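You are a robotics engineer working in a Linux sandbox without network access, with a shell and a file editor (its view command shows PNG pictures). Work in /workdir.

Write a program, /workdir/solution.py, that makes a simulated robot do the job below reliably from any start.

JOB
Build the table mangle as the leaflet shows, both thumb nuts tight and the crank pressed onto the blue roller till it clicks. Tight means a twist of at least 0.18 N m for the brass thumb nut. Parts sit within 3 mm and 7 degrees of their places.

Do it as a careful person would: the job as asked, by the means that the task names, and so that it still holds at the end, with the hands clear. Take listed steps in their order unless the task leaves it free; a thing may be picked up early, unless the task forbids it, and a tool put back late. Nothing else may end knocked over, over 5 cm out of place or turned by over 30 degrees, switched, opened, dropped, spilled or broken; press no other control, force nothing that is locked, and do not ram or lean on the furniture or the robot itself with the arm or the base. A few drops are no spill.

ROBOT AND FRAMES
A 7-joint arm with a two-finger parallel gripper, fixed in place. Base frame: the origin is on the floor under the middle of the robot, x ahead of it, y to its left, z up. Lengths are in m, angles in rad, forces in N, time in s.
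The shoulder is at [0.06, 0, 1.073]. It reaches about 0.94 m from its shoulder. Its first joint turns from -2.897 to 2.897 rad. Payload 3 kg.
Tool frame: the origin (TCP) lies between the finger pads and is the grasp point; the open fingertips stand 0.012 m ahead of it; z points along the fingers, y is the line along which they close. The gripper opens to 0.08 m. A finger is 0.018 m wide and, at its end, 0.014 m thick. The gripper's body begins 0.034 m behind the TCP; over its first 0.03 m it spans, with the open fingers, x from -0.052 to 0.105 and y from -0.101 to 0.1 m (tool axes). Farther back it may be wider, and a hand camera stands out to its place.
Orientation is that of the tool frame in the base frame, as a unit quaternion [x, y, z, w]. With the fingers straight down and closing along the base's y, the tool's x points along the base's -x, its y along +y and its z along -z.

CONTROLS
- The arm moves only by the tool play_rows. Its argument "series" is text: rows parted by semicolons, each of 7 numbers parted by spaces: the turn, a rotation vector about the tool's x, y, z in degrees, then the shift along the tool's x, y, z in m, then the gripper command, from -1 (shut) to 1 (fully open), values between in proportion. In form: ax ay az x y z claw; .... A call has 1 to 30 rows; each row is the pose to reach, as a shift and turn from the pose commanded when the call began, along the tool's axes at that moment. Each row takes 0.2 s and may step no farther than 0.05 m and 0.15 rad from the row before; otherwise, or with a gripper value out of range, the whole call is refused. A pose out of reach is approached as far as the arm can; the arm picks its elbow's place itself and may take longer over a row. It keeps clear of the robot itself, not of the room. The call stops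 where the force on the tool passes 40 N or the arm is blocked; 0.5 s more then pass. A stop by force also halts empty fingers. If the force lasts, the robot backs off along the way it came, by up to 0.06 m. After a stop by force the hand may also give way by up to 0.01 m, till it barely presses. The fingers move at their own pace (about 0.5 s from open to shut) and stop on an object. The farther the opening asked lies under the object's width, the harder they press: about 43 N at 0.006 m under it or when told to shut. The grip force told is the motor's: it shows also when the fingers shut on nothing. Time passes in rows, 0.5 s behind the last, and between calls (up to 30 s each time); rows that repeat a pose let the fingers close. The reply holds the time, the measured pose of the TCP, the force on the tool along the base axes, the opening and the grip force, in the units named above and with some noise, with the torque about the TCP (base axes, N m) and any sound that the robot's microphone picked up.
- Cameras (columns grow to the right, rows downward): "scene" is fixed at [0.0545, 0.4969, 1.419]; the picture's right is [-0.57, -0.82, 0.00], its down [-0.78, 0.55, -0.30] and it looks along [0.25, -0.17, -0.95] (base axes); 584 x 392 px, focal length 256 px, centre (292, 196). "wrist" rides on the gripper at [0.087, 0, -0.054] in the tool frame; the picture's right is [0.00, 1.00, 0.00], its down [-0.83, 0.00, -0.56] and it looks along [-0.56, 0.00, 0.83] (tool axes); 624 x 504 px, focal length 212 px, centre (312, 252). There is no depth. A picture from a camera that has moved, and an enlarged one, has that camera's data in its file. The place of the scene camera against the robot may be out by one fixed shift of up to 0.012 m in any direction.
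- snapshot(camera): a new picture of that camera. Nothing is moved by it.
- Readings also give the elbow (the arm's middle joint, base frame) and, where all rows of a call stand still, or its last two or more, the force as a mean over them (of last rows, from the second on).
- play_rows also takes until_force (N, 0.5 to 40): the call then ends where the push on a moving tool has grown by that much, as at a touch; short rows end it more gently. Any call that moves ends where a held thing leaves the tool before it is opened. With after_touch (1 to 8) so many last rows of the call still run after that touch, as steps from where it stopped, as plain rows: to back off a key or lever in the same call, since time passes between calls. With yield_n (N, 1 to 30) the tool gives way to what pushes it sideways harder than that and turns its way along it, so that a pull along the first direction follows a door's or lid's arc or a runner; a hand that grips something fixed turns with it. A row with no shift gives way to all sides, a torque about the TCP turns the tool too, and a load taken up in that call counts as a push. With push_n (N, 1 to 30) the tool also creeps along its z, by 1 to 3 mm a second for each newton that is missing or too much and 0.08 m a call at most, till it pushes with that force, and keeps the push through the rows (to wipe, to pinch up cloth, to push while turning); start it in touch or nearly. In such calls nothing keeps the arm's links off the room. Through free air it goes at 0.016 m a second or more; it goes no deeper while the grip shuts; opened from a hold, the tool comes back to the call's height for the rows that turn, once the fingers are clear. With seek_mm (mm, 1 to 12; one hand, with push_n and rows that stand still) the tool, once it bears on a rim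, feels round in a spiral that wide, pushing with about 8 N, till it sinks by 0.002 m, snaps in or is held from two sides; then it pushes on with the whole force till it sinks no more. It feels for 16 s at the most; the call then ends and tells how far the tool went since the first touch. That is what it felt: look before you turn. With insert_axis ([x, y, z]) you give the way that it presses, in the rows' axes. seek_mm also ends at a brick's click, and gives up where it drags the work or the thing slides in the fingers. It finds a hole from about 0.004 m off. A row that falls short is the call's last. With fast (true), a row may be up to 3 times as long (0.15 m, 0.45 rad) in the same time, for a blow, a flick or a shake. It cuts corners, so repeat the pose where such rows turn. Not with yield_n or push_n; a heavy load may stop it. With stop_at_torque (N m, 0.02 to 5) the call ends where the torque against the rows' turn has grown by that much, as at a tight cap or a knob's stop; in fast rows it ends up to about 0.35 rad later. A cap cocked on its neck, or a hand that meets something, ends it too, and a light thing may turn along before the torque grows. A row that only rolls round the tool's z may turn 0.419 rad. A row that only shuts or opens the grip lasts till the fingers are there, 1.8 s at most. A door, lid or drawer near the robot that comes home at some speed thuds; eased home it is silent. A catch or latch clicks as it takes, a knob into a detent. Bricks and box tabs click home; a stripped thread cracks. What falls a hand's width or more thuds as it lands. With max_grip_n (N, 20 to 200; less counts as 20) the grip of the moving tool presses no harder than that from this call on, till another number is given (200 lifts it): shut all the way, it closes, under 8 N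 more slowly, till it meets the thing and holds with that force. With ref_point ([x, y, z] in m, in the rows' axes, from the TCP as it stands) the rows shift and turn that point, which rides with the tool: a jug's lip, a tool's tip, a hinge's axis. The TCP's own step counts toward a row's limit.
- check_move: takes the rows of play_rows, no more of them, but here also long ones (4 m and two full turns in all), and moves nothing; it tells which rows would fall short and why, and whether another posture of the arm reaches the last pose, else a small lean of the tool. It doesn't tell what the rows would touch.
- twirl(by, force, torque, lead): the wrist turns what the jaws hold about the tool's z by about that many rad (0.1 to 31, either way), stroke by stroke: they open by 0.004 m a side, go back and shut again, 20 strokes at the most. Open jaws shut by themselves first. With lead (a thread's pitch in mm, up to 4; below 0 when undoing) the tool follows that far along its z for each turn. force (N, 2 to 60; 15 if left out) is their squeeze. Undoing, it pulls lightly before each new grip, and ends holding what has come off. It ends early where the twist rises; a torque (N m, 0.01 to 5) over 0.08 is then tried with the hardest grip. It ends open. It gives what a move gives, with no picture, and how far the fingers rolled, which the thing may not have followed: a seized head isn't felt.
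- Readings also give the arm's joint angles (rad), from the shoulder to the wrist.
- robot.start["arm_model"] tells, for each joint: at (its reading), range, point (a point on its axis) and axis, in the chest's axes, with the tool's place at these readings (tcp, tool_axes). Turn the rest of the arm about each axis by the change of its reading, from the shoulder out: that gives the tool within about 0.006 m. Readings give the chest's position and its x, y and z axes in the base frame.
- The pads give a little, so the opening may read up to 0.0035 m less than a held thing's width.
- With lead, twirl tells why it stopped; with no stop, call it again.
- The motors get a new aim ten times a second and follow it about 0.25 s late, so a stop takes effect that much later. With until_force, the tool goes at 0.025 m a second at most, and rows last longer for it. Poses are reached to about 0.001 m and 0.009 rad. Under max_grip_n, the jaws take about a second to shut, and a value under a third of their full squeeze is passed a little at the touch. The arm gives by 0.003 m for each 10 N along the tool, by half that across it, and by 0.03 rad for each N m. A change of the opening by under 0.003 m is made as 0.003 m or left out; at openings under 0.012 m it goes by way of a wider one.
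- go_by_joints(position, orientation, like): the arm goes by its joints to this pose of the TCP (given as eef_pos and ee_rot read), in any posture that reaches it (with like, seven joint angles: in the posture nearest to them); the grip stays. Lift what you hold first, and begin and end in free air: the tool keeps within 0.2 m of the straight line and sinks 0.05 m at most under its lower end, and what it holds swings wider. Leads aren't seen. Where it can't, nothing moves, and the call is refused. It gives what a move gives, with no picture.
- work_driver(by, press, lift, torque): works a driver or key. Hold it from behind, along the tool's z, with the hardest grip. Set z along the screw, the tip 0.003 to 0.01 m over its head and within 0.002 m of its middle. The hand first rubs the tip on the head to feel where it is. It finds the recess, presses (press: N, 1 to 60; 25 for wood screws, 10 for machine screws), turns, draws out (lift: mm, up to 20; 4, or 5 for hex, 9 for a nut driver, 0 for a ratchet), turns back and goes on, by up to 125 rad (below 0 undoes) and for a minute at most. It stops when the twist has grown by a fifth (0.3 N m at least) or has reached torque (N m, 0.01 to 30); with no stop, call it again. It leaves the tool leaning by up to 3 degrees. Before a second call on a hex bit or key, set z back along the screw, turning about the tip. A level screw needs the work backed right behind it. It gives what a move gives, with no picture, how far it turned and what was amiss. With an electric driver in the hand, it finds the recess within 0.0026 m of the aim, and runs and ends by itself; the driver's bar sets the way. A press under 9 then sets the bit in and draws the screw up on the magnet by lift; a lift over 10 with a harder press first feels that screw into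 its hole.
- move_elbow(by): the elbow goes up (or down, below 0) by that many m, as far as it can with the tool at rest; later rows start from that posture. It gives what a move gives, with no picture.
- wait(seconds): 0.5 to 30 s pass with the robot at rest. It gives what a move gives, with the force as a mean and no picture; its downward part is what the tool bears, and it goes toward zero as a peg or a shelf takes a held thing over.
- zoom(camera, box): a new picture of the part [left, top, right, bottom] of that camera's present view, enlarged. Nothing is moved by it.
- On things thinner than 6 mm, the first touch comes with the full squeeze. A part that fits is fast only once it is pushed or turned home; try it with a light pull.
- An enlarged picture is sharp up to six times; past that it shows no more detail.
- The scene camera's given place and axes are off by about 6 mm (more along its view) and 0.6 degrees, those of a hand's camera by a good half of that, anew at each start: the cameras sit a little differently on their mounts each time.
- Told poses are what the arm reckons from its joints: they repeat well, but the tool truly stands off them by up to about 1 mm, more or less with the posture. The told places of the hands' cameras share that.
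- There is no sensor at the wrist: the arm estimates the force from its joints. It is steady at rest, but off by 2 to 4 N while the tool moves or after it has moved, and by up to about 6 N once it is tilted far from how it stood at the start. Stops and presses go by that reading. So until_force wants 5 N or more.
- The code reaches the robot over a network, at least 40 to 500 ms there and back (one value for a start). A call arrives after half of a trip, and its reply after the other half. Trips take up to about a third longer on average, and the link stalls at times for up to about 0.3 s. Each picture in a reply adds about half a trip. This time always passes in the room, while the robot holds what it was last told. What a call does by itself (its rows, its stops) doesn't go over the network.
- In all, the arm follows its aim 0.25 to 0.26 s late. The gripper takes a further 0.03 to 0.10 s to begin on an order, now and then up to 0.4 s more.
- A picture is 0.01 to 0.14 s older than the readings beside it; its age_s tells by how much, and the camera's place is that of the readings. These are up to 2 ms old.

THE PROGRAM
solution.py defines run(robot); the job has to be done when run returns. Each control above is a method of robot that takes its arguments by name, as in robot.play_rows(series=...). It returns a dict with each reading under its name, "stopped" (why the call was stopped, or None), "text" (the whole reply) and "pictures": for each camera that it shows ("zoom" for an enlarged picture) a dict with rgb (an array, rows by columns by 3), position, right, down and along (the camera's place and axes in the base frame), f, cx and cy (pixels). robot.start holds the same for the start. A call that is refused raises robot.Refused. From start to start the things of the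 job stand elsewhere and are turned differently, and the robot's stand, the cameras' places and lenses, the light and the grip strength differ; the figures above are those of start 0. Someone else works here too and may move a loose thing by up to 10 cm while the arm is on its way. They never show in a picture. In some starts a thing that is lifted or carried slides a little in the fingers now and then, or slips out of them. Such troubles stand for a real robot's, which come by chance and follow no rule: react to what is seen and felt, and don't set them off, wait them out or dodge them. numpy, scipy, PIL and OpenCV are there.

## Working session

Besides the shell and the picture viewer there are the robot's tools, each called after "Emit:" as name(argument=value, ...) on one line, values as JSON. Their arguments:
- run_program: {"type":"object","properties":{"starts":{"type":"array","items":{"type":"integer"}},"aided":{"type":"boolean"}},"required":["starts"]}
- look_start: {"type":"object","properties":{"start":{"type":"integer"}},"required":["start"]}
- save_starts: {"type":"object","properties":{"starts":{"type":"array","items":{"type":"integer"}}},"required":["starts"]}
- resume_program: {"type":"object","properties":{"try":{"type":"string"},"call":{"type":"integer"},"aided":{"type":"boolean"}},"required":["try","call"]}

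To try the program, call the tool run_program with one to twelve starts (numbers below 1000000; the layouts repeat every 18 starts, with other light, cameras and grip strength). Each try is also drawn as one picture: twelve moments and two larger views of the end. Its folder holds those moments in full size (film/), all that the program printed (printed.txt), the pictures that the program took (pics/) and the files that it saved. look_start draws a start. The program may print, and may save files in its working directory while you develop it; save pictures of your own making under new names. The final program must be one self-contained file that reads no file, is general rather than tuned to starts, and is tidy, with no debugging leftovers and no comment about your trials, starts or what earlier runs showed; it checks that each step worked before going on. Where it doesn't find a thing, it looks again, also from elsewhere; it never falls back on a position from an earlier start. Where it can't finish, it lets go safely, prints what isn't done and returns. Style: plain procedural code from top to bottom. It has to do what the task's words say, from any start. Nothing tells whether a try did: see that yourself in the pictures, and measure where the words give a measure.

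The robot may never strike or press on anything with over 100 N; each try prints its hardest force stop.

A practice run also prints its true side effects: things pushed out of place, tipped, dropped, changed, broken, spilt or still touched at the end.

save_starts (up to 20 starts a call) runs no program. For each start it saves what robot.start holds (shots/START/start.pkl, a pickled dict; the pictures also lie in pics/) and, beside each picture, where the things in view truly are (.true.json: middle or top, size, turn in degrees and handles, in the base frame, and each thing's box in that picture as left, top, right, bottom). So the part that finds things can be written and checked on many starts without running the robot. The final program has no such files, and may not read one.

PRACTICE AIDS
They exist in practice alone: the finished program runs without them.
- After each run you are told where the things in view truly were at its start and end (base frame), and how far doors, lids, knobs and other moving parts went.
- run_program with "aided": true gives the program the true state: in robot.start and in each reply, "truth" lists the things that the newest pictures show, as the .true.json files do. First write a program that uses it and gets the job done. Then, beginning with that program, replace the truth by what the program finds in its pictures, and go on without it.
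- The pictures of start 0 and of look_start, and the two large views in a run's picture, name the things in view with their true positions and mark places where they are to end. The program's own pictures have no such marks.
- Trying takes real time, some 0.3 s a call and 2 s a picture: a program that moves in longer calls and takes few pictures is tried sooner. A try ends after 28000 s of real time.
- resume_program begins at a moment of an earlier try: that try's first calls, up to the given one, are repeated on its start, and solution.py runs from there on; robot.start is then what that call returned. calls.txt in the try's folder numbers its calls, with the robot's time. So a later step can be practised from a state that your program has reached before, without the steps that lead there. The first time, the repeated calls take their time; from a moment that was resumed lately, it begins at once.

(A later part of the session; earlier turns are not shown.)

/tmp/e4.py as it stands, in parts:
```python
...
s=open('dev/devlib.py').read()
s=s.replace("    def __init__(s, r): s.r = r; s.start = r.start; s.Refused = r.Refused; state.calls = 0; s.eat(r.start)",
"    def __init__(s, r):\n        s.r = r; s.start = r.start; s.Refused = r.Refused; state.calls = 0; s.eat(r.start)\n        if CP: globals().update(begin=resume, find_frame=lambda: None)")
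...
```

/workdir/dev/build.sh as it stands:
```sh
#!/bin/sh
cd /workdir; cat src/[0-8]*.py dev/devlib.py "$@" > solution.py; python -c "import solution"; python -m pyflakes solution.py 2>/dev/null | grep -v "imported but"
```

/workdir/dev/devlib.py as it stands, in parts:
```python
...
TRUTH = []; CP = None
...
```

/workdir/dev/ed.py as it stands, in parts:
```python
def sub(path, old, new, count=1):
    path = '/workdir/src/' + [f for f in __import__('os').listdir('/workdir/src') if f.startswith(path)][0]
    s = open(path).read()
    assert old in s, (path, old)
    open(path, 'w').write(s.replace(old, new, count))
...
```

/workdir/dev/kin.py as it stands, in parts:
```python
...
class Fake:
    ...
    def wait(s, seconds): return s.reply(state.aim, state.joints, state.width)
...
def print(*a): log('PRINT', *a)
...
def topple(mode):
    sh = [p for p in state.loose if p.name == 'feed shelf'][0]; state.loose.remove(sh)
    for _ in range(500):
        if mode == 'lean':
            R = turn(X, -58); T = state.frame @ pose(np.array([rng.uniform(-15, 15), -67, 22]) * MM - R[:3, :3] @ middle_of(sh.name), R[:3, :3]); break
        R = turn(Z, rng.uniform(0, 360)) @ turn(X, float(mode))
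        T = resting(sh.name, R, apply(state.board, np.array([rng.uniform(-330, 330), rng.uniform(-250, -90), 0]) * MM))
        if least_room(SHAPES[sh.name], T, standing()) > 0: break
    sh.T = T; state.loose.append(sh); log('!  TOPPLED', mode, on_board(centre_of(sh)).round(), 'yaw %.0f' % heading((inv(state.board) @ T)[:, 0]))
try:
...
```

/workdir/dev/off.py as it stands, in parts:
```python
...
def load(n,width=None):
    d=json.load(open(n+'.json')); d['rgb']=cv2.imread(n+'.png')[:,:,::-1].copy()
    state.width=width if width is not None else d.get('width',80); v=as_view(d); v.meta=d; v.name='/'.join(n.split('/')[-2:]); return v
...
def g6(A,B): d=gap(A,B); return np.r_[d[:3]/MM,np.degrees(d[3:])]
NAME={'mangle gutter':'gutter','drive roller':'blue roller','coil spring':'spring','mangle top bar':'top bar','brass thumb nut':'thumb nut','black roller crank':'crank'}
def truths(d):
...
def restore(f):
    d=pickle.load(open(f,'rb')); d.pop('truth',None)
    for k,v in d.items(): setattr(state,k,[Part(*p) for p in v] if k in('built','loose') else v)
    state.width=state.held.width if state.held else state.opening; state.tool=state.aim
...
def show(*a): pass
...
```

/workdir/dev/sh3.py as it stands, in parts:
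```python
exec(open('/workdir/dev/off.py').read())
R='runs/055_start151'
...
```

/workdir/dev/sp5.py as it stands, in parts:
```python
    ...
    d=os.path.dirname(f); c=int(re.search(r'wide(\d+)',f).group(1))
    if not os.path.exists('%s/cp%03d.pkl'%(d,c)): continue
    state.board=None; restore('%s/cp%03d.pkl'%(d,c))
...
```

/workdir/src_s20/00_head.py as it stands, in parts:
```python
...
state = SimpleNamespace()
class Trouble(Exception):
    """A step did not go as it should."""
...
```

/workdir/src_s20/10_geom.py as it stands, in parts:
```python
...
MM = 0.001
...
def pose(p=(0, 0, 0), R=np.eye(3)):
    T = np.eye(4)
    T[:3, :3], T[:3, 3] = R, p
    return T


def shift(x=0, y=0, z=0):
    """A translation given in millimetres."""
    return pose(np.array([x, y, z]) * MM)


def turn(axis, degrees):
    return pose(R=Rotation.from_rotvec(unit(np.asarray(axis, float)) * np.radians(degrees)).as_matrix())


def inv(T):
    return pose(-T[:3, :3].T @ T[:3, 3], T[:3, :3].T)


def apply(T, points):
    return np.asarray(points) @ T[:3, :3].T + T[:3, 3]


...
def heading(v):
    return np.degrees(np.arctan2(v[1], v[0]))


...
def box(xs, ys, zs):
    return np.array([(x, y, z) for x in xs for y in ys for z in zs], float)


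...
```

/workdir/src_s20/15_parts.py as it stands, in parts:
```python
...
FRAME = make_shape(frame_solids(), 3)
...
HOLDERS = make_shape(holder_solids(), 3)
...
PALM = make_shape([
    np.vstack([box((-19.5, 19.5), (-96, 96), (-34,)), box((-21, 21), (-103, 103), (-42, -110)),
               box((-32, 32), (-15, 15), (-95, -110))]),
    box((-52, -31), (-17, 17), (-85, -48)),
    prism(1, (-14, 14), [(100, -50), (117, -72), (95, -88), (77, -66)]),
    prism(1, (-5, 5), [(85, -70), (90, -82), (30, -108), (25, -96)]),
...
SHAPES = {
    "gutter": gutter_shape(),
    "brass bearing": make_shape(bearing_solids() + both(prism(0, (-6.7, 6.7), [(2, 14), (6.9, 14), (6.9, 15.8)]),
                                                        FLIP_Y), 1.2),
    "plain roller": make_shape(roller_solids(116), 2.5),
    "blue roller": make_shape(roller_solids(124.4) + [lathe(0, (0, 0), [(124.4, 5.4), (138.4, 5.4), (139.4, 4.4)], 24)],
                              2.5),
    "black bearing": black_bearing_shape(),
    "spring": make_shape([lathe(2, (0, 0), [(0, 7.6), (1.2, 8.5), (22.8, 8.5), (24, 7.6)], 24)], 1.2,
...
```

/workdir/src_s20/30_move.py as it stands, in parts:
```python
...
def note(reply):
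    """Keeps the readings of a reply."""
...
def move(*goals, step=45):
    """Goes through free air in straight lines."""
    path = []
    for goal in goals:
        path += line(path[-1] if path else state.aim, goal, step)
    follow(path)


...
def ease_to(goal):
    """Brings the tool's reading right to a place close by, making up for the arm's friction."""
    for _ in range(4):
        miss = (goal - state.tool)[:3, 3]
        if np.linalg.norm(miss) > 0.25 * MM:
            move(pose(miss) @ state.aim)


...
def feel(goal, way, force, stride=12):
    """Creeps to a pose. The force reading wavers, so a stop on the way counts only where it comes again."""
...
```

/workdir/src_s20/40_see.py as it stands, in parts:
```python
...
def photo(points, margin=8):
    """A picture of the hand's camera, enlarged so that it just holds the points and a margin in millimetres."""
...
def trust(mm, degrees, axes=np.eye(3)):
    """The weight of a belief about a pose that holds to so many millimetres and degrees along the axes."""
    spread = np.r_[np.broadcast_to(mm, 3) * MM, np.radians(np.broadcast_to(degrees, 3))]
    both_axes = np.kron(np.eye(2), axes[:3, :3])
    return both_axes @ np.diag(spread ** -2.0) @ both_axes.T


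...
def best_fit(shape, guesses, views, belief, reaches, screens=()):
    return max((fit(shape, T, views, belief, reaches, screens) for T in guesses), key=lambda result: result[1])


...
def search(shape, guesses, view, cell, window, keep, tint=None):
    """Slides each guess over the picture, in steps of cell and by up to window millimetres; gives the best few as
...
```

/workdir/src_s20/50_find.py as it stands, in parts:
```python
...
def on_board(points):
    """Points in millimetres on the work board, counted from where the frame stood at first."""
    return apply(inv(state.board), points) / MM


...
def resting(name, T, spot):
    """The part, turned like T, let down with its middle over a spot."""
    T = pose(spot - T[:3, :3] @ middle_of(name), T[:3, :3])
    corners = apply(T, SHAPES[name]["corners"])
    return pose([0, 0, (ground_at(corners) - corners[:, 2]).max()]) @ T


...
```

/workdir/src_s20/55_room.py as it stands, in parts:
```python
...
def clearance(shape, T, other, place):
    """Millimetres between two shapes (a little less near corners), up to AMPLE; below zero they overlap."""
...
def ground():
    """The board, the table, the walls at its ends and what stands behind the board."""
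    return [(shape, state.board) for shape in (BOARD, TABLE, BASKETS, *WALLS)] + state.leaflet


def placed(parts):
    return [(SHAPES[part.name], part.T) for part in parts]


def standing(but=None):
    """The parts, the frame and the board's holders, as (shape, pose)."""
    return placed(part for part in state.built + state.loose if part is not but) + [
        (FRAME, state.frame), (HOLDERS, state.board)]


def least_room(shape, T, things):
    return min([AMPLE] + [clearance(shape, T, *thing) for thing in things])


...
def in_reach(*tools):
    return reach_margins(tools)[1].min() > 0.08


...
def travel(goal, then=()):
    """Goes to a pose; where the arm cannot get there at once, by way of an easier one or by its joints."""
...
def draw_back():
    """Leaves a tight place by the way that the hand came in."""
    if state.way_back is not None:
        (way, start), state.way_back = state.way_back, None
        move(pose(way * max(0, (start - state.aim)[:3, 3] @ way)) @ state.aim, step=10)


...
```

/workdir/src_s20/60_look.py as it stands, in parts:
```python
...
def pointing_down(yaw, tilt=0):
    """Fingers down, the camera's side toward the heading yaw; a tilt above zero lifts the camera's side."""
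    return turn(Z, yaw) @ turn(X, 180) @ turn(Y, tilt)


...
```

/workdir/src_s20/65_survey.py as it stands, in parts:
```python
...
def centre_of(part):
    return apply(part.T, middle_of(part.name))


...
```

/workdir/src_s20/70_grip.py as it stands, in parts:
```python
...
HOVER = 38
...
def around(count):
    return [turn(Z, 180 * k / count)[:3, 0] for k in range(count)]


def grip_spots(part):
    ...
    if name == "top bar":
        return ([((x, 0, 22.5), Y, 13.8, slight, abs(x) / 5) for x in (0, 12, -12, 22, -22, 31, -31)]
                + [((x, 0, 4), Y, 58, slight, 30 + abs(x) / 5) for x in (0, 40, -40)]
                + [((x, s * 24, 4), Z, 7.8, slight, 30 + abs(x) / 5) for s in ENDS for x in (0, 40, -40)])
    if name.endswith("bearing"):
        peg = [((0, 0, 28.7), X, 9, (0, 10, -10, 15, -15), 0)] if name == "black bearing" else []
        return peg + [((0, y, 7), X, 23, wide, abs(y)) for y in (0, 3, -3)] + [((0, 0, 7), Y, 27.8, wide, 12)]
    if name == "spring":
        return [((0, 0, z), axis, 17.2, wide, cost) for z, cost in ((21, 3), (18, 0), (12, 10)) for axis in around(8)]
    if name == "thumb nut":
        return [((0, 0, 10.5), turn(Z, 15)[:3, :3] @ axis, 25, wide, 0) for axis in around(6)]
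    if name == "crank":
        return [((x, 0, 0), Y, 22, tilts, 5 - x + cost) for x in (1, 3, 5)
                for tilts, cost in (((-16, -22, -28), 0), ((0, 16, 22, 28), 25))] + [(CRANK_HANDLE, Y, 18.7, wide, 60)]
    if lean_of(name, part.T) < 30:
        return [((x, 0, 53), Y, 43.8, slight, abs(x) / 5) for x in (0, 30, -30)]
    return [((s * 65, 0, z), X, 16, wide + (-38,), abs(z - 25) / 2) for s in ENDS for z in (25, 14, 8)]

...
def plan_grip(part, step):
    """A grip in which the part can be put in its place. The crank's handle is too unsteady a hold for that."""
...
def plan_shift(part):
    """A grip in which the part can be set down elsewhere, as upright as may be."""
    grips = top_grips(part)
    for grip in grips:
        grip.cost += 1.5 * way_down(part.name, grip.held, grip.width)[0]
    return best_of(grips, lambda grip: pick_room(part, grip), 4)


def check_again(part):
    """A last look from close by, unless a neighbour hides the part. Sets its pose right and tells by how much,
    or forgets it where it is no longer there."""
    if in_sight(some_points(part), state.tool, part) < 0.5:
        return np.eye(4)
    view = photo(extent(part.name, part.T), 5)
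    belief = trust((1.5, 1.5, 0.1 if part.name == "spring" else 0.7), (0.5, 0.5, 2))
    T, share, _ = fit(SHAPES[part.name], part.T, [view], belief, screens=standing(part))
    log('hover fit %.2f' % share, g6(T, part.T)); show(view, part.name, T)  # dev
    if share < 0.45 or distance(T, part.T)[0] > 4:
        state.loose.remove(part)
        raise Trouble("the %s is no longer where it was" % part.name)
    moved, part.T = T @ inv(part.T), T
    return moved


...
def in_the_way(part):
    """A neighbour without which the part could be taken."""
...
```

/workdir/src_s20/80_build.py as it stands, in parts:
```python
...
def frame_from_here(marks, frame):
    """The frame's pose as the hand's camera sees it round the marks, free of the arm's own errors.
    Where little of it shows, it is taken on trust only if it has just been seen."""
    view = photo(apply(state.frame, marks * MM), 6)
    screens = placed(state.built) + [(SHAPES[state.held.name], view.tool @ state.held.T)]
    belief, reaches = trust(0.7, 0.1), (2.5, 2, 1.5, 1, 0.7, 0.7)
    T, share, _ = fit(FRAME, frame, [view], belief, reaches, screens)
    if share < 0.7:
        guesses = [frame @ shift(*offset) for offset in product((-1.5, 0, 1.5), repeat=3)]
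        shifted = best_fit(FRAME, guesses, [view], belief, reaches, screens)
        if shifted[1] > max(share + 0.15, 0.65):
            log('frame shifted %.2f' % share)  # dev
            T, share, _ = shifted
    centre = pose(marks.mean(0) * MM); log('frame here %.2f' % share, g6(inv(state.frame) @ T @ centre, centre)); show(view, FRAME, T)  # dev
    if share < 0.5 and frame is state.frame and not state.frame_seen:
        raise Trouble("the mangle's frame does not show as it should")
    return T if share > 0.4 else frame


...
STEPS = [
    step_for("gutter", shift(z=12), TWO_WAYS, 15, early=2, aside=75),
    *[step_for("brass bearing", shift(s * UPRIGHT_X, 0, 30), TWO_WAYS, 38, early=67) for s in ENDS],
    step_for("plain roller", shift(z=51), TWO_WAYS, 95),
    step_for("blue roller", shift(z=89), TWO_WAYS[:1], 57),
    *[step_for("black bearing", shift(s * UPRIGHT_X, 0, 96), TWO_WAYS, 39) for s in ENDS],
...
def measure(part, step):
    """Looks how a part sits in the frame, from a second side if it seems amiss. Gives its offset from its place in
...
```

```bash
cd /workdir; sed -n 60,83p src/15_parts.py; grep -n -A14 "^def pointing_down" src/*.py | cut -d- -f3- ; grep -n -A22 "^def photo" src/*.py | cut -d- -f3-; grep -n -A26 "^def look_at" src/*.py | cut -d- -f3-; grep -n -A12 "^def trust" src/*.py | cut -d- -f3-;  grep -n -A10 "^def frame_in" src/*.py | cut -d- -f3-; grep -n -A16 "^def follow_frame" src/*.py | cut -d- -f3-; cat dev/ed.py; grep -m1 -o "'tilt.*" -r runs/053_start150/log.txt; python - <<'E'
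import pickle
d=pickle.load(open('runs/053_start150/cp750.pkl','rb')); print([t for t in d['truth'] if t['n'] in('spring','crank')][:3])
E
```

```text
                       [((0, 0, 16), Z, 3.25), ((0, 0, 0), -Z, 3.25)])
    x, y, z = shape["p"].T / MM
    return trimmed(shape, (z < 4.9) | (z > 5.1) | (np.hypot(x, y) > 9))


def black_bearing_shape():
    """The lower edges between the flanges are lost in the shade."""
    shape = make_shape(bearing_solids() + [lathe(2, (0, 0), [(14, 4.5), (22.8, 4.5), (24, 3.3)], 24)], 1.2)
    x, _, z = np.abs(shape["p"].T) / MM
    return trimmed(shape, (z > 0.1) | (x > 6.9))


def hand_solids(opening):
    y = opening / 2
    tip = [(s * (4.1 + 4.7 * np.cos(a)), 7.3 + 4.7 * np.sin(a)) for s in (1, -1) for a in np.radians(range(0, 91, 18))]
    outline = [(-8.8, -5.7), (8.8, -5.7)] + tip
    knee = prism(0, (-10.5, 10.5), [(y + 8, -5.7), (y + 15, -5.7), (y + 26, -22), (y + 26, -34), (y + 11, -34)])
    pads = both(prism(1, (y, y + 9.4), outline), FLIP_Y)
    return pads, both(prism(1, (y, y + 14.3), outline), FLIP_Y) + both(knee, FLIP_Y)


FRAME = make_shape(frame_solids(), 3)
ROUGH_FRAME = make_shape(frame_solids(), 14)
HOLDERS = make_shape(holder_solids(), 3)
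src/60_look.py:4:def pointing_down(yaw, tilt=0):
    """Fingers down, the camera's side toward the heading yaw; a tilt above zero lifts the camera's side."""
    return turn(Z, yaw) @ turn(X, 180) @ turn(Y, tilt)


def extent(name, T):
    return apply(T, SHAPES[name]["box"])


def some_points(part):
    skin = SHAPES[part.name]["skin"]
    return apply(part.T, skin[::1 + len(skin) // 40])


def in_sight(points, tool, but=None):
src/40_see.py:45:def photo(points, margin=8):
    """A picture of the hand's camera, enlarged so that it just holds the points and a margin in millimetres."""
    Q = apply(inv(state.tool @ CAMERA @ state.mount), np.reshape(points, (-1, 3)))
    scale = state.focal / np.maximum(Q[:, 2:], 0.03)
    pixels = Q[:, :2] * scale + WRIST_SIZE / 2
    low = np.clip((pixels - margin * MM * scale).min(0), 0, WRIST_SIZE)
    high = np.clip((pixels + margin * MM * scale).max(0), 0, WRIST_SIZE)
    half = WRIST_SIZE / 2 * np.clip(((high - low) / WRIST_SIZE).max(), 1 / 6, 0.95)
    middle = np.clip((low + high) / 2, half, WRIST_SIZE - half)
    reply = state.robot.zoom(camera="wrist", box=[int(round(v)) for v in (*(middle - half), *(middle + half))])
    return as_view(reply["pictures"]["zoom"])


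def edge_points(shape, T, view, screens):
    """The shape's edge points that show: in the camera's frame, in pixels, and their normals in the picture."""
    index = seen_edges(shape, T, view.camera[:3, 3], screens)
    to_camera = inv(view.camera) @ T
    Q = apply(to_camera, shape["p"][index])
    flat = Q[:, :2] / np.maximum(Q[:, 2:], 0.01)
    along = shape["along"][index] @ to_camera[:3, :3].T
    normal = unit(along[:, :2] - flat * along[:, 2:])[:, ::-1] * [-1, 1]
    pixels = flat * view.f + view.centre
    keep = inside(view, pixels) & (Q[:, 2] > 0.02)
src/60_look.py:23:def look_at(spot, radius, part=None, unlike=None):
    """Two pictures of a spot's surroundings, from two places a little apart that show most of the part there;
    none where the camera cannot get there. Unlike is a view from whose side they are not to be taken."""
    points = spot + box((-radius, radius), (-radius, radius), (-8, 12)) * MM
    targets = some_points(part) if part else spot + box((-8, 8), (-8, 8), (6,)) * MM
    options = []
    for height in np.array([0, 45, 110]) + max(140, 1.6 * radius):
        for slant in 22, 40:
            for yaw in range(0, 360, 30):
                eye = pose(spot) @ turn(Z, yaw) @ shift(height * np.tan(np.radians(slant)), 0, height)
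                if unlike is None or unit(unlike.camera[:2, 3] - spot[:2]) @ eye[:2, 0] < 0.2:
                    pair = [eye @ shift(y=side * 0.28 * height) @ pointing_down(0) @ pose(-CAMERA[:3, 3])
                            for side in ENDS]
                    options.append(SimpleNamespace(cost=height + 3 * slant, pair=pair))
    joints, margins = elbow_up([option.pair for option in options])
    for option, q, margin in zip(options, joints[::2], margins.reshape(-1, 2).min(1)):
        option.cost += 25 * abs(q[6] - state.joints[6]) + 400 * max(0, 0.22 - margin) if margin > 0.08 else np.inf
    best, least = None, np.inf
    for option in sorted(options, key=lambda option: option.cost):
        if option.cost >= least:
            break
        cost = option.cost + 300 * sum(1 - in_sight(targets, tool, part) for tool in option.pair)
        if cost < least and all(free_room(tool) > 22 and room_above(tool) > 10 for tool in option.pair):
            best, least = option, cost
    views = []
    for tool in sorted(best.pair if best else [], key=lambda tool: distance(tool, state.aim)[0]):
        travel(tool)
src/40_see.py:86:def trust(mm, degrees, axes=np.eye(3)):
    """The weight of a belief about a pose that holds to so many millimetres and degrees along the axes."""
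    spread = np.r_[np.broadcast_to(mm, 3) * MM, np.radians(np.broadcast_to(degrees, 3))]
    both_axes = np.kron(np.eye(2), axes[:3, :3])
    return both_axes @ np.diag(spread ** -2.0) @ both_axes.T


def fit(shape, T, views, belief, reaches=(3, 2, 1.5, 1, 0.7, 0.5), screens=(), anchor=None):
    """Draws a shape onto the edges in the views, searching so many millimetres round it in turn.
    Gives the pose, the share of the shape's edge points that lie on a picture edge, and the pose's weight."""
    anchor = T if anchor is None else anchor
    for reach_mm in reaches:
        H, b, hits = np.zeros((6, 6)), np.zeros(6), [np.zeros(5)]
src/65_survey.py:110:def frame_in(views, reaches, belief=trust((6, 6, 0.7), (0.1, 0.1, 3))):
    """The frame's pose as the views show it, and the share of its edges that they bear out."""
    return fit(FRAME, state.frame, views, belief, reaches, placed(state.built + state.loose))[:2]


def follow_frame():
    """The frame stands loose on the board. Looks at the whole of it; if it has slid, so has all that is in it."""
    tools = [state.frame @ turn(Z, yaw) @ shift(15, 0, 290) @ pointing_down(0) for yaw in (-90, -150, -30, 90)]
    tool = next((tool for tool in tools if in_reach(tool)), tools[0])
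    belief, screens = trust((20, 20, 0.5), (0.05, 0.05, 8)), placed(state.built + state.loose)
    if state.held:
src/65_survey.py:115:def follow_frame():
    """The frame stands loose on the board. Looks at the whole of it; if it has slid, so has all that is in it."""
    tools = [state.frame @ turn(Z, yaw) @ shift(15, 0, 290) @ pointing_down(0) for yaw in (-90, -150, -30, 90)]
    tool = next((tool for tool in tools if in_reach(tool)), tools[0])
    belief, screens = trust((20, 20, 0.5), (0.05, 0.05, 8)), placed(state.built + state.loose)
    if state.held:
        screens.append((SHAPES[state.held.name], tool @ state.held.T))
        eye = (tool @ CAMERA)[:3, 3]
        if len(seen_edges(FRAME, state.frame, eye, screens[-1:])) < 0.6 * len(seen_edges(FRAME, state.frame, eye)):
            return
    travel(tool)
    for margin in 12, 120:
        view = photo(apply(state.frame, FRAME["corners"]), margin)
        guesses = [state.frame @ turn(Z, yaw) for yaw in range(-margin // 4, margin // 4 + 1, 3)]
        guesses = [state.frame] + [T for _, T in search(ROUGH_FRAME, guesses, view, 2, margin, 3)]
        T, share, _ = best_fit(FRAME, guesses, [view], belief, (6, 4, 3, 2, 1.5, 1), screens)
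        log('whole frame %.2f' % share, g6(inv(state.frame) @ T, np.eye(4))); show(view, FRAME, T)  # dev
def sub(path, old, new, count=1):
    path = '/workdir/src/' + [f for f in __import__('os').listdir('/workdir/src') if f.startswith(path)][0]
    s = open(path).read()
    assert old in s, (path, old)
    open(path, 'w').write(s.replace(old, new, count))
def cut(path, first, last, new):
    path = '/workdir/src/' + [f for f in __import__('os').listdir('/workdir/src') if f.startswith(path)][0]
    s = open(path).read(); a = s.index(first); b = s.index(last, a) if last else len(s)
    open(path, 'w').write(s[:a] + new + s[b:])
[{'name': 'coil spring', 'centre': [0.124, 0.558, 0.741], 'size': [0.018, 0.018, 0.024], 'yaw': 129.0, 'tilt': 0, 'foot_top_z': [0.729, 0.753], 'n': 'spring', 'call': 322}, {'name': 'coil spring', 'centre': [0.125, 0.558, 0.779], 'size': [0.018, 0.018, 0.024], 'yaw': 129.0, 'tilt': 0, 'foot_top_z': [0.767, 0.791], 'n': 'spring', 'call': 323}, {'name': 'coil spring', 'centre': [0.256, 0.581, 0.789], 'size': [0.018, 0.018, 0.024], 'yaw': 113.0, 'tilt': 1, 'foot_top_z': [0.776, 0.801], 'n': 'spring', 'call': 324}]
```

```bash
cd /workdir; grep -n -A14 "^def holder_solids" src/*.py | cut -d- -f3-; cat > /tmp/e1.py <<'E'
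exec(open('/workdir/dev/ed.py').read())
sub('70', '''        return [((0, 0, z), axis, 17.2, wide, cost) for z, cost in ((21, 3), (18, 0), (12, 10)) for axis in around(8)]
''', '''        return ([((0, 0, z), axis, 17.2, wide, cost) for z, cost in ((21, 3), (18, 0), (12, 10)) for axis in around(8)]
                + [((x, y, 12), Z, 24, slight, np.hypot(x, y)) for x, y in product((0, 4, -4), repeat=2)])
''')
sub('80', '''    screens = placed(state.built) + [(SHAPES[state.held.name], view.tool @ state.held.T)]
''', '''    screens = placed(state.built) + ([(SHAPES[state.held.name], view.tool @ state.held.T)] if state.held else [])
''')
E
python /tmp/e1.py
cat > dev/t_rock.py <<'E'

# ---- experiment: turning the crank a little to right the black bearings
def straddle():
    handle = state.frame @ shift(172, 0, 33)
    tools = [handle @ pointing_down(yaw, s * tilt) for yaw, s in ((180, 1), (0, -1)) for tilt in (22, 28, 34, 42)]
    tools = [tool for tool in tools if in_reach(tool, tool @ shift(z=-1.5 * HOVER))]
    rooms = [min(12, least_room(PALM, tool, ground() + standing())) + 3 * (tool[:3, 0] @ state.frame[:3, 0] > 0) for tool in tools]
    log('X rooms', np.round(rooms, 1))
    tool = tools[int(np.argmax(rooms))]
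    state.opening = 36
    travel(tool @ shift(z=-1.5 * HOVER), [tool])
    state.way_back = -tool[:3, 2], state.aim
    move(tool @ shift(z=8 - HOVER), step=15)
    if feel(tool, tool[:3, 2], 8, HOVER) > 3:
        raise Trouble("the fingers met something")
    frame = frame_from_here(box((85, 120), (-40, 40), (0, 140)), state.frame)
    return frame, frame @ inv(state.frame) @ tool
def push_to(frame, tool, degrees, side):
    mm = (state.width - 18.7) / 2 + 58 * np.sin(np.radians(degrees))
    goal = pose(frame[:3, 1] * side * mm * MM) @ tool
    move(goal, step=3); ease_to(goal)
def glance(frame, tag):
    view = photo(apply(frame, box((88, 190), (-30, 30), (20, 135)) * MM), 4)
    step = STEPS[-2]
    T, share, _ = best_fit(SHAPES['crank'], [frame @ step.place @ turn(X, a) for a in range(-120, -59, 3)], [view], trust((2, .5, .5), (3, .1, .1), frame), (2, 1.5, 1, .7))
    angle = np.degrees(np.arcsin(frame[:3, 1] @ T[:3, 1]))
    view2 = photo(apply(frame, box((88, 112), (-20, 20), (85, 135)) * MM), 3)
    b = STEPS[6]
    screens = [(FRAME, frame)] + [(SHAPES[p.name], frame @ inv(state.frame) @ p.T) for k, p in enumerate(state.built) if k != 6]
    B, bs, _ = best_fit(SHAPES['black bearing'], [frame @ b.place @ turn(X, a) for a in (-5, 0, 5)], [view2], trust(1, (3, .3, .3), frame), (1.5, 1, .7, .5), screens)
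    show(view2, 'black bearing', B)
    log('X', tag, 'crank %.1f (%.2f)' % (angle, share), 'bearing lean %.1f (%.2f)' % (np.degrees(np.arcsin(frame[:3, 1] @ B[:3, 2])), bs), told())
def told():
    F = [u for u in TRUTH if 'frame' in u['n']]; out = []
    for t in TRUTH:
        if t['n'] in ('spring', 'black bearing') and t['call'] >= state.calls - 6 and t['centre'][2] > .8 and F:
            p = ((np.array(t['centre']) - F[0]['centre']) @ state.frame[:3, :3]) / MM + [0, -9, 0]
            out.append('%s(%.1f %.1f)T%d' % (t['n'][0], p[0], p[1], min(t['tilt'], 180 - t['tilt'])))
    return ' '.join(sorted(out))
def leans(tag):
    out = []
    for k in 5, 6:
        measure(state.built[k], STEPS[k])
        out.append('%.1f [%s]' % (np.degrees(np.arcsin(state.frame[:3, 1] @ state.built[k].T[:3, 2])), told()))
    log('X LEANS', tag, *out)
def pause(s): note(state.robot.wait(seconds=s))
plain_inspect = inspect
def inspect():
    plain_inspect()
    leans('built')
    for first, degrees in (0, 8), (1, 12), (1, 5), (1, 17):
        frame, tool = straddle()
        if first:
            push_to(frame, tool, 25, 1); pause(1); move(tool, step=3); pause(20); glance(frame, 'reset')
        push_to(frame, tool, degrees, -1); glance(frame, 'pushed %d' % degrees)
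        move(tool, step=3); pause(4); glance(frame, 'after 4'); pause(15); glance(frame, 'after 19')
        draw_back(); leans('%d' % degrees)
        if degrees in (8, 12):
            pause(30); pause(30); leans('%d, a minute on' % degrees)
    frame, tool = straddle()
    push_to(frame, tool, 25, 1); pause(1); move(tool, step=3); pause(20); glance(frame, 'reset')
    for degrees in range(24, -1, -3):
        push_to(frame, tool, degrees, -1); pause(4); glance(frame, 'curve %d' % degrees)
    move(tool, step=3); draw_back(); leans('end')
E
sh dev/build.sh dev/t_rock.py
cat > dev/mc_drop.py <<'E'
exec(open('/workdir/dev/off.py').read())
def log(*a): pass
import re
name, count, seed = sys.argv[1], int(sys.argv[2]), int(sys.argv[3])
rng = np.random.default_rng(seed)
number = [s.name for s in STEPS].index(name)
cps = []
for d in sorted(glob.glob('runs/05[13]_start*')):
    m = re.search(r'\[(\d+)\] ===== %d ' % number, open(d + '/log.txt').read())
    if m: cps.append('%s/cp%03d.pkl' % (d, int(m.group(1))))
POSES = {'spring': [turn(Y, 90)], 'thumb nut': [np.eye(4), turn(X, 180), turn(X, 90)],
         'brass bearing': [np.eye(4), turn(X, 180), turn(X, 90), turn(Y, 90)], 'black bearing': [np.eye(4), turn(X, 90), turn(Y, 90)],
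         'crank': [np.eye(4), turn(X, 180)]}
bad = 0
for k in range(count):
    cp = cps[rng.integers(len(cps))]; restore(cp); state.failed = []; state.held = None
    mine = [p for p in state.loose if p.name == name]
    if not mine: continue
    part = mine[rng.integers(len(mine))]
    start = on_board(centre_of(part)); end = np.array([STEPS[number].place[0, 3] / MM, -130, 0])
    which = rng.integers(len(POSES[name]))
    while True:
        spot = start + (end - start) * rng.random() + np.r_[rng.normal(0, 30, 2), 0]
        T = resting(name, turn(Z, rng.uniform(0, 360)) @ POSES[name][which], apply(state.board, spot * MM))
        room = least_room(SHAPES[name], T, standing(part))
        if 0 < room < 3 and spot[1] > -290: break
    part.T = T
    t = time.time(); how = 'grip' if plan_grip(part, STEPS[number]) else 'shift' if plan_shift(part) else None
    if not how:
        try: in_the_way(part); how = 'neighbour'
        except Trouble: how = 'NONE'
    near = 'peg' if clearance(SHAPES[name], T, HOLDERS, state.board) < 3 else 'frame' if clearance(SHAPES[name], T, FRAME, state.frame) < 3 else 'part'
    print(name, which, near, how, cp[5:], spot[:2].round(), 'yaw %.0f' % heading((inv(state.board) @ T)[:3, 2 if name == 'spring' else 0]), '%.1fs' % (time.time() - t), flush=True)
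E
timeout 100 python dev/mc_drop.py spring 12 1
```

```text
src/15_parts.py:26:def holder_solids():
    """The pegs and chocks on the work board."""
    pegs = [lathe(2, at, [(0, r), (16, r)], 8, np.pi / 8) for *at, r in (
        (-230, -62.5, 4.8), (-170, -62.5, 4.8), (-325, -222.5, 4.3), (-195, -222.5, 4.3), (270, -182.5, 5.4))]
    chocks = [box((x - 2.6, x + 2.6), (-144.5, -120.5), (0, 4)) for x in (-361.3, -338.7, -301.3, -278.7)]
    cradles = [box((x - 6.5, x + 6.5), (y - 22, y + 22), (0, 8)) for x in (255, 375) for y in (-62, 13)]
    return pegs + chocks + cradles + [box((324, 334), (-195, -170), (0, 16))]


def bearing_solids():
    flange = prism(1, (-13.9, 13.9), [(6.9, 14), (11.5, 14), (11.5, 0), (8.3, 0), (6.9, 1.5)])
    return both(flange, FLIP_X) + [box((-6.9, 6.9), (-6.95, 6.95), (0, 14))]


def roller_solids(right_end):
spring 0 peg shift 051_start147/cp285.pkl [-167.  -48.] yaw 163 2.4s
spring 0 part neighbour 051_start146/cp463.pkl [-151. -216.] yaw -42 4.0s
spring 0 frame shift 053_start154/cp326.pkl [-102.  -71.] yaw 138 4.1s
spring 0 peg neighbour 051_start143/cp304.pkl [-319. -146.] yaw -162 4.2s
spring 0 part neighbour 053_start153/cp336.pkl [-189.  -32.] yaw 85 11.0s
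spring 0 frame shift 053_start158/cp304.pkl [-122.  -47.] yaw 90 1.6s
spring 0 frame shift 053_start153/cp336.pkl [-127.  -74.] yaw -144 0.9s
spring 0 frame shift 051_start137/cp337.pkl [-91. -82.] yaw 30 1.5s
spring 0 frame shift 051_start142/cp381.pkl [-83. -83.] yaw -116 0.9s
spring 0 frame shift 051_start144/cp352.pkl [-95. -80.] yaw -58 1.0s
spring 0 frame shift 053_start153/cp336.pkl [-129.  -62.] yaw 175 1.0s
spring 0 frame shift 051_start145/cp310.pkl [-118.  -80.] yaw 20 1.4s
```

```bash
cd /workdir; mkdir -p dev/mc; export OMP_NUM_THREADS=1 OPENBLAS_NUM_THREADS=1; nohup sh -c 'nice python dev/mc_drop.py spring 120 2 > dev/mc/spring.txt; nice python dev/mc_drop.py "thumb nut" 100 2 > dev/mc/nut.txt; nice python dev/mc_drop.py "brass bearing" 100 2 > dev/mc/brass.txt; nice python dev/mc_drop.py "black bearing" 100 2 > dev/mc/black.txt; nice python dev/mc_drop.py crank 60 2 > dev/mc/crank.txt' > dev/mc/err.txt 2>&1 &
echo started
```

```text
started
```

Emit:
run_program(starts=[179,172,169,182], aided=true)

```text
start 179: the program ran to its end; ended at 2006 s after 885 calls; force stops 0; side effects: none; picture: runs/061_start179/film.png
truly, at the start (base frame, m): table mangle frame middle [0.471, -0.456, 0.808], turned -135.0 degrees; mangle gutter middle [0.208, -0.436, 0.737], turned 131.0 degrees; plain roller middle [0.263, -0.693, 0.748], turned 137.0 degrees; drive roller middle [0.202, -0.648, 0.748], turned 133.0 degrees; brass bearing middle [0.422, -0.273, 0.736], turned 19.0 degrees; black bearing middle [0.354, -0.287, 0.741], turned 54.0 degrees; coil spring middle [0.555, -0.299, 0.741], turned -135.0 degrees; brass bearing middle [0.598, -0.204, 0.736], turned -7.0 degrees; black bearing middle [0.384, -0.194, 0.741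], turned -146.0 degrees; coil spring middle [0.673, -0.095, 0.741], turned 148.0 degrees; mangle top bar middle [0.675, -0.285, 0.742], turned -135.0 degrees; feed shelf middle [0.557, -0.105, 0.757], turned 47.0 degrees; brass thumb nut middle [0.668, -0.198, 0.737], turned -23.0 degrees; brass thumb nut middle [0.728, -0.139, 0.737], turned 37.0 degrees; black roller crank middle [0.329, -0.401, 0.739], turned -72.0 degrees
truly, at the end (base frame, m): table mangle frame middle [0.471, -0.456, 0.808], turned -135.0 degrees; mangle gutter middle [0.478, -0.461, 0.749], turned 45.0 degrees; plain roller middle [0.478, -0.462, 0.78], turned -45.0 degrees; drive roller middle [0.469, -0.47, 0.818], turned 135.0 degrees; brass bearing middle [0.549, -0.391, 0.766], turned -135.0 degrees; black bearing middle [0.548, -0.392, 0.837], turned 45.0 degrees; brass bearing middle [0.406, -0.533, 0.766], turned 45.0 degrees; black bearing middle [0.407, -0.532, 0.837], turned -135.0 degrees; coil spring middle [0.407, -0.53, 0.851], turned 168.0 degrees; mangle top bar middle [0.477, -0.462, 0.876], turned 45.0 degrees; feed shelf middle [0.441, -0.425, 0.769], turned 45.0 degrees; brass thumb nut middle [0.563, -0.406, 0.879], turned -75.0 degrees; brass thumb nut middle [0.392, -0.518, 0.879], turned 23.0 degrees; black roller crank middle [0.364, -0.57, 0.79], turned 135.0 degrees; grey work board middle [0.378, -0.404, 0.732], turned -135.0 degrees
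The mangle is built.

start 172: the program ran to its end; ended at 2218 s after 1011 calls; force stops 0; side effects: none; picture: runs/061_start172/film.png
truly, at the start (base frame, m): table mangle frame middle [0.49, 0.52, 0.808], turned -46.0 degrees; mangle gutter middle [0.443, 0.246, 0.737], turned -32.0 degrees; plain roller middle [0.725, 0.309, 0.748], turned -134.0 degrees; drive roller middle [0.679, 0.249, 0.748], turned -138.0 degrees; brass bearing middle [0.226, 0.584, 0.736], turned -69.0 degrees; black bearing middle [0.294, 0.59, 0.741], turned 31.0 degrees; coil spring middle [0.334, 0.605, 0.741], turned -46.0 degrees; brass bearing middle [0.134, 0.667, 0.736], turned -31.0 degrees; black bearing middle [0.052, 0.544, 0.732], turned 54.0 degrees; coil spring middle [0.377, 0.474, 0.741], turned 9.0 degrees; mangle top bar middle [0.331, 0.707, 0.742], turned 125.0 degrees; feed shelf middle [0.156, 0.558, 0.757], turned -46.0 degrees; brass thumb nut middle [0.23, 0.453, 0.737], turned 138.0 degrees; brass thumb nut middle [0.357, 0.515, 0.737], turned -76.0 degrees; black roller crank middle [0.498, 0.337, 0.739], turned -123.0 degrees
truly, at the end (base frame, m): table mangle frame middle [0.49, 0.52, 0.808], turned -46.0 degrees; mangle gutter middle [0.495, 0.526, 0.749], turned -46.0 degrees; plain roller middle [0.496, 0.527, 0.78], turned 44.0 degrees; drive roller middle [0.503, 0.518, 0.818], turned -136.0 degrees; black bearing middle [0.427, 0.597, 0.837], turned -46.0 degrees; coil spring middle [0.563, 0.454, 0.851], turned 10.0 degrees; brass bearing middle [0.566, 0.454, 0.766], turned -45.0 degrees; black bearing middle [0.565, 0.454, 0.837], turned 134.0 degrees; mangle top bar middle [0.495, 0.526, 0.876], turned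 -46.0 degrees; feed shelf middle [0.459, 0.49, 0.769], turned 134.0 degrees; brass thumb nut middle [0.551, 0.44, 0.879], turned 16.0 degrees; brass thumb nut middle [0.441, 0.612, 0.879], turned -122.0 degrees; black roller crank middle [0.601, 0.412, 0.79], turned -136.0 degrees; grey work board middle [0.437, 0.427, 0.732], turned -46.0 degrees; mangle leaflet middle [0.647, 0.687, 0.853], turned -39.0 degrees
Trying again: the crank has slipped out of the fingers.
Trying again: the feed shelf has slipped out of the fingers.
The mangle is built.

start 169: the program ran to its end; ended at 2096 s after 919 calls; force stops 0; side effects: none; picture: runs/061_start169/film.png
truly, at the start (base frame, m): table mangle frame middle [0.663, -0.001, 0.808], turned -91.0 degrees; mangle gutter middle [0.49, 0.002, 0.737], turned -91.0 degrees; plain roller middle [0.68, -0.316, 0.748], turned -179.0 degrees; drive roller middle [0.605, -0.327, 0.748], turned 177.0 degrees; coil spring middle [0.613, 0.17, 0.741], turned -91.0 degrees; brass bearing middle [0.416, -0.032, 0.736], turned 89.0 degrees; black bearing middle [0.527, 0.134, 0.741], turned 66.0 degrees; mangle top bar middle [0.731, 0.244, 0.742], turned -91.0 degrees; feed shelf middle [0.496, 0.232, 0.757], turned 179.0 degrees; brass thumb nut middle [0.614, 0.367, 0.737], turned 87.0 degrees; brass thumb nut middle [0.415, 0.105, 0.737], turned -57.0 degrees; black roller crank middle [0.477, -0.264, 0.739], turned -3.0 degrees; grey work board middle [0.559, -0.029, 0.732], turned -91.0 degrees
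truly, at the end (base frame, m): table mangle frame middle [0.663, -0.001, 0.808], turned -91.0 degrees; mangle gutter middle [0.672, 0.0, 0.749], turned -91.0 degrees; plain roller middle [0.672, -0.001, 0.78], turned -1.0 degrees; drive roller middle [0.671, -0.013, 0.818], turned 179.0 degrees; brass bearing middle [0.671, -0.102, 0.766], turned 89.0 degrees; black bearing middle [0.67, -0.101, 0.837], turned -91.0 degrees; black bearing middle [0.673, 0.098, 0.837], turned 89.0 degrees; coil spring middle [0.669, -0.1, 0.851], turned -147.0 degrees; mangle top bar middle [0.672, -0.001, 0.876], turned 89.0 degrees; feed shelf middle [0.62, 0.0, 0.769], turned 89.0 degrees; brass thumb nut middle [0.65, -0.101, 0.879], turned 27.0 degrees; brass thumb nut middle [0.694, 0.098, 0.879], turned -82.0 degrees; black roller crank middle [0.665, -0.157, 0.79], turned 179.0 degrees; grey work board middle [0.56, -0.029, 0.732], turned -91.0 degrees
The mangle is built.

start 182: the program ran to its end; ended at 2111 s after 981 calls; force stops 0; side effects: none; picture: runs/061_start182/film.png
truly, at the start (base frame, m): table mangle frame middle [0.613, 0.03, 0.808], turned -90.0 degrees; mangle gutter middle [0.453, 0.087, 0.737], turned 82.0 degrees; plain roller middle [0.635, -0.285, 0.748], turned -178.0 degrees; drive roller middle [0.56, -0.296, 0.748], turned 178.0 degrees; brass bearing middle [0.363, 0.004, 0.736], turned 67.0 degrees; black bearing middle [0.325, 0.349, 0.736], turned 176.0 degrees; coil spring middle [0.56, 0.2, 0.741], turned -90.0 degrees; brass bearing middle [0.466, 0.297, 0.736], turned 45.0 degrees; black bearing middle [0.462, 0.423, 0.741], turned 167.0 degrees; coil spring middle [0.468, 0.242, 0.741], turned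 78.0 degrees; mangle top bar middle [0.635, 0.295, 0.742], turned -90.0 degrees; feed shelf middle [0.4, 0.29, 0.757], turned -90.0 degrees; brass thumb nut middle [0.327, 0.304, 0.73], turned 99.0 degrees; brass thumb nut middle [0.545, 0.427, 0.737], turned -25.0 degrees; black roller crank middle [0.49, -0.094, 0.739], turned 7.0 degrees; grey work board middle [0.51, 0.0, 0.732], turned -90.0 degrees
truly, at the end (base frame, m): table mangle frame middle [0.613, 0.03, 0.808], turned -90.0 degrees; mangle gutter middle [0.622, 0.031, 0.749], turned 90.0 degrees; plain roller middle [0.622, 0.029, 0.78], turned 0.0 degrees; drive roller middle [0.621, 0.018, 0.818], turned 180.0 degrees; black bearing middle [0.621, -0.069, 0.837], turned 90.0 degrees; brass bearing middle [0.622, -0.07, 0.766], turned 90.0 degrees; black bearing middle [0.621, 0.129, 0.837], turned 90.0 degrees; coil spring middle [0.62, -0.069, 0.851], turned 79.0 degrees; mangle top bar middle [0.622, 0.03, 0.876], turned 90.0 degrees; feed shelf middle [0.57, 0.03, 0.769], turned 90.0 degrees; brass thumb nut middle [0.602, -0.07, 0.879], turned -15.0 degrees; brass thumb nut middle [0.642, 0.13, 0.879], turned -72.0 degrees; black roller crank middle [0.619, -0.127, 0.79], turned 180.0 degrees; grey work board middle [0.51, 0.0, 0.732], turned -90.0 degrees
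Trying again: the brass bearing is no longer where it was.
The mangle is built.
```

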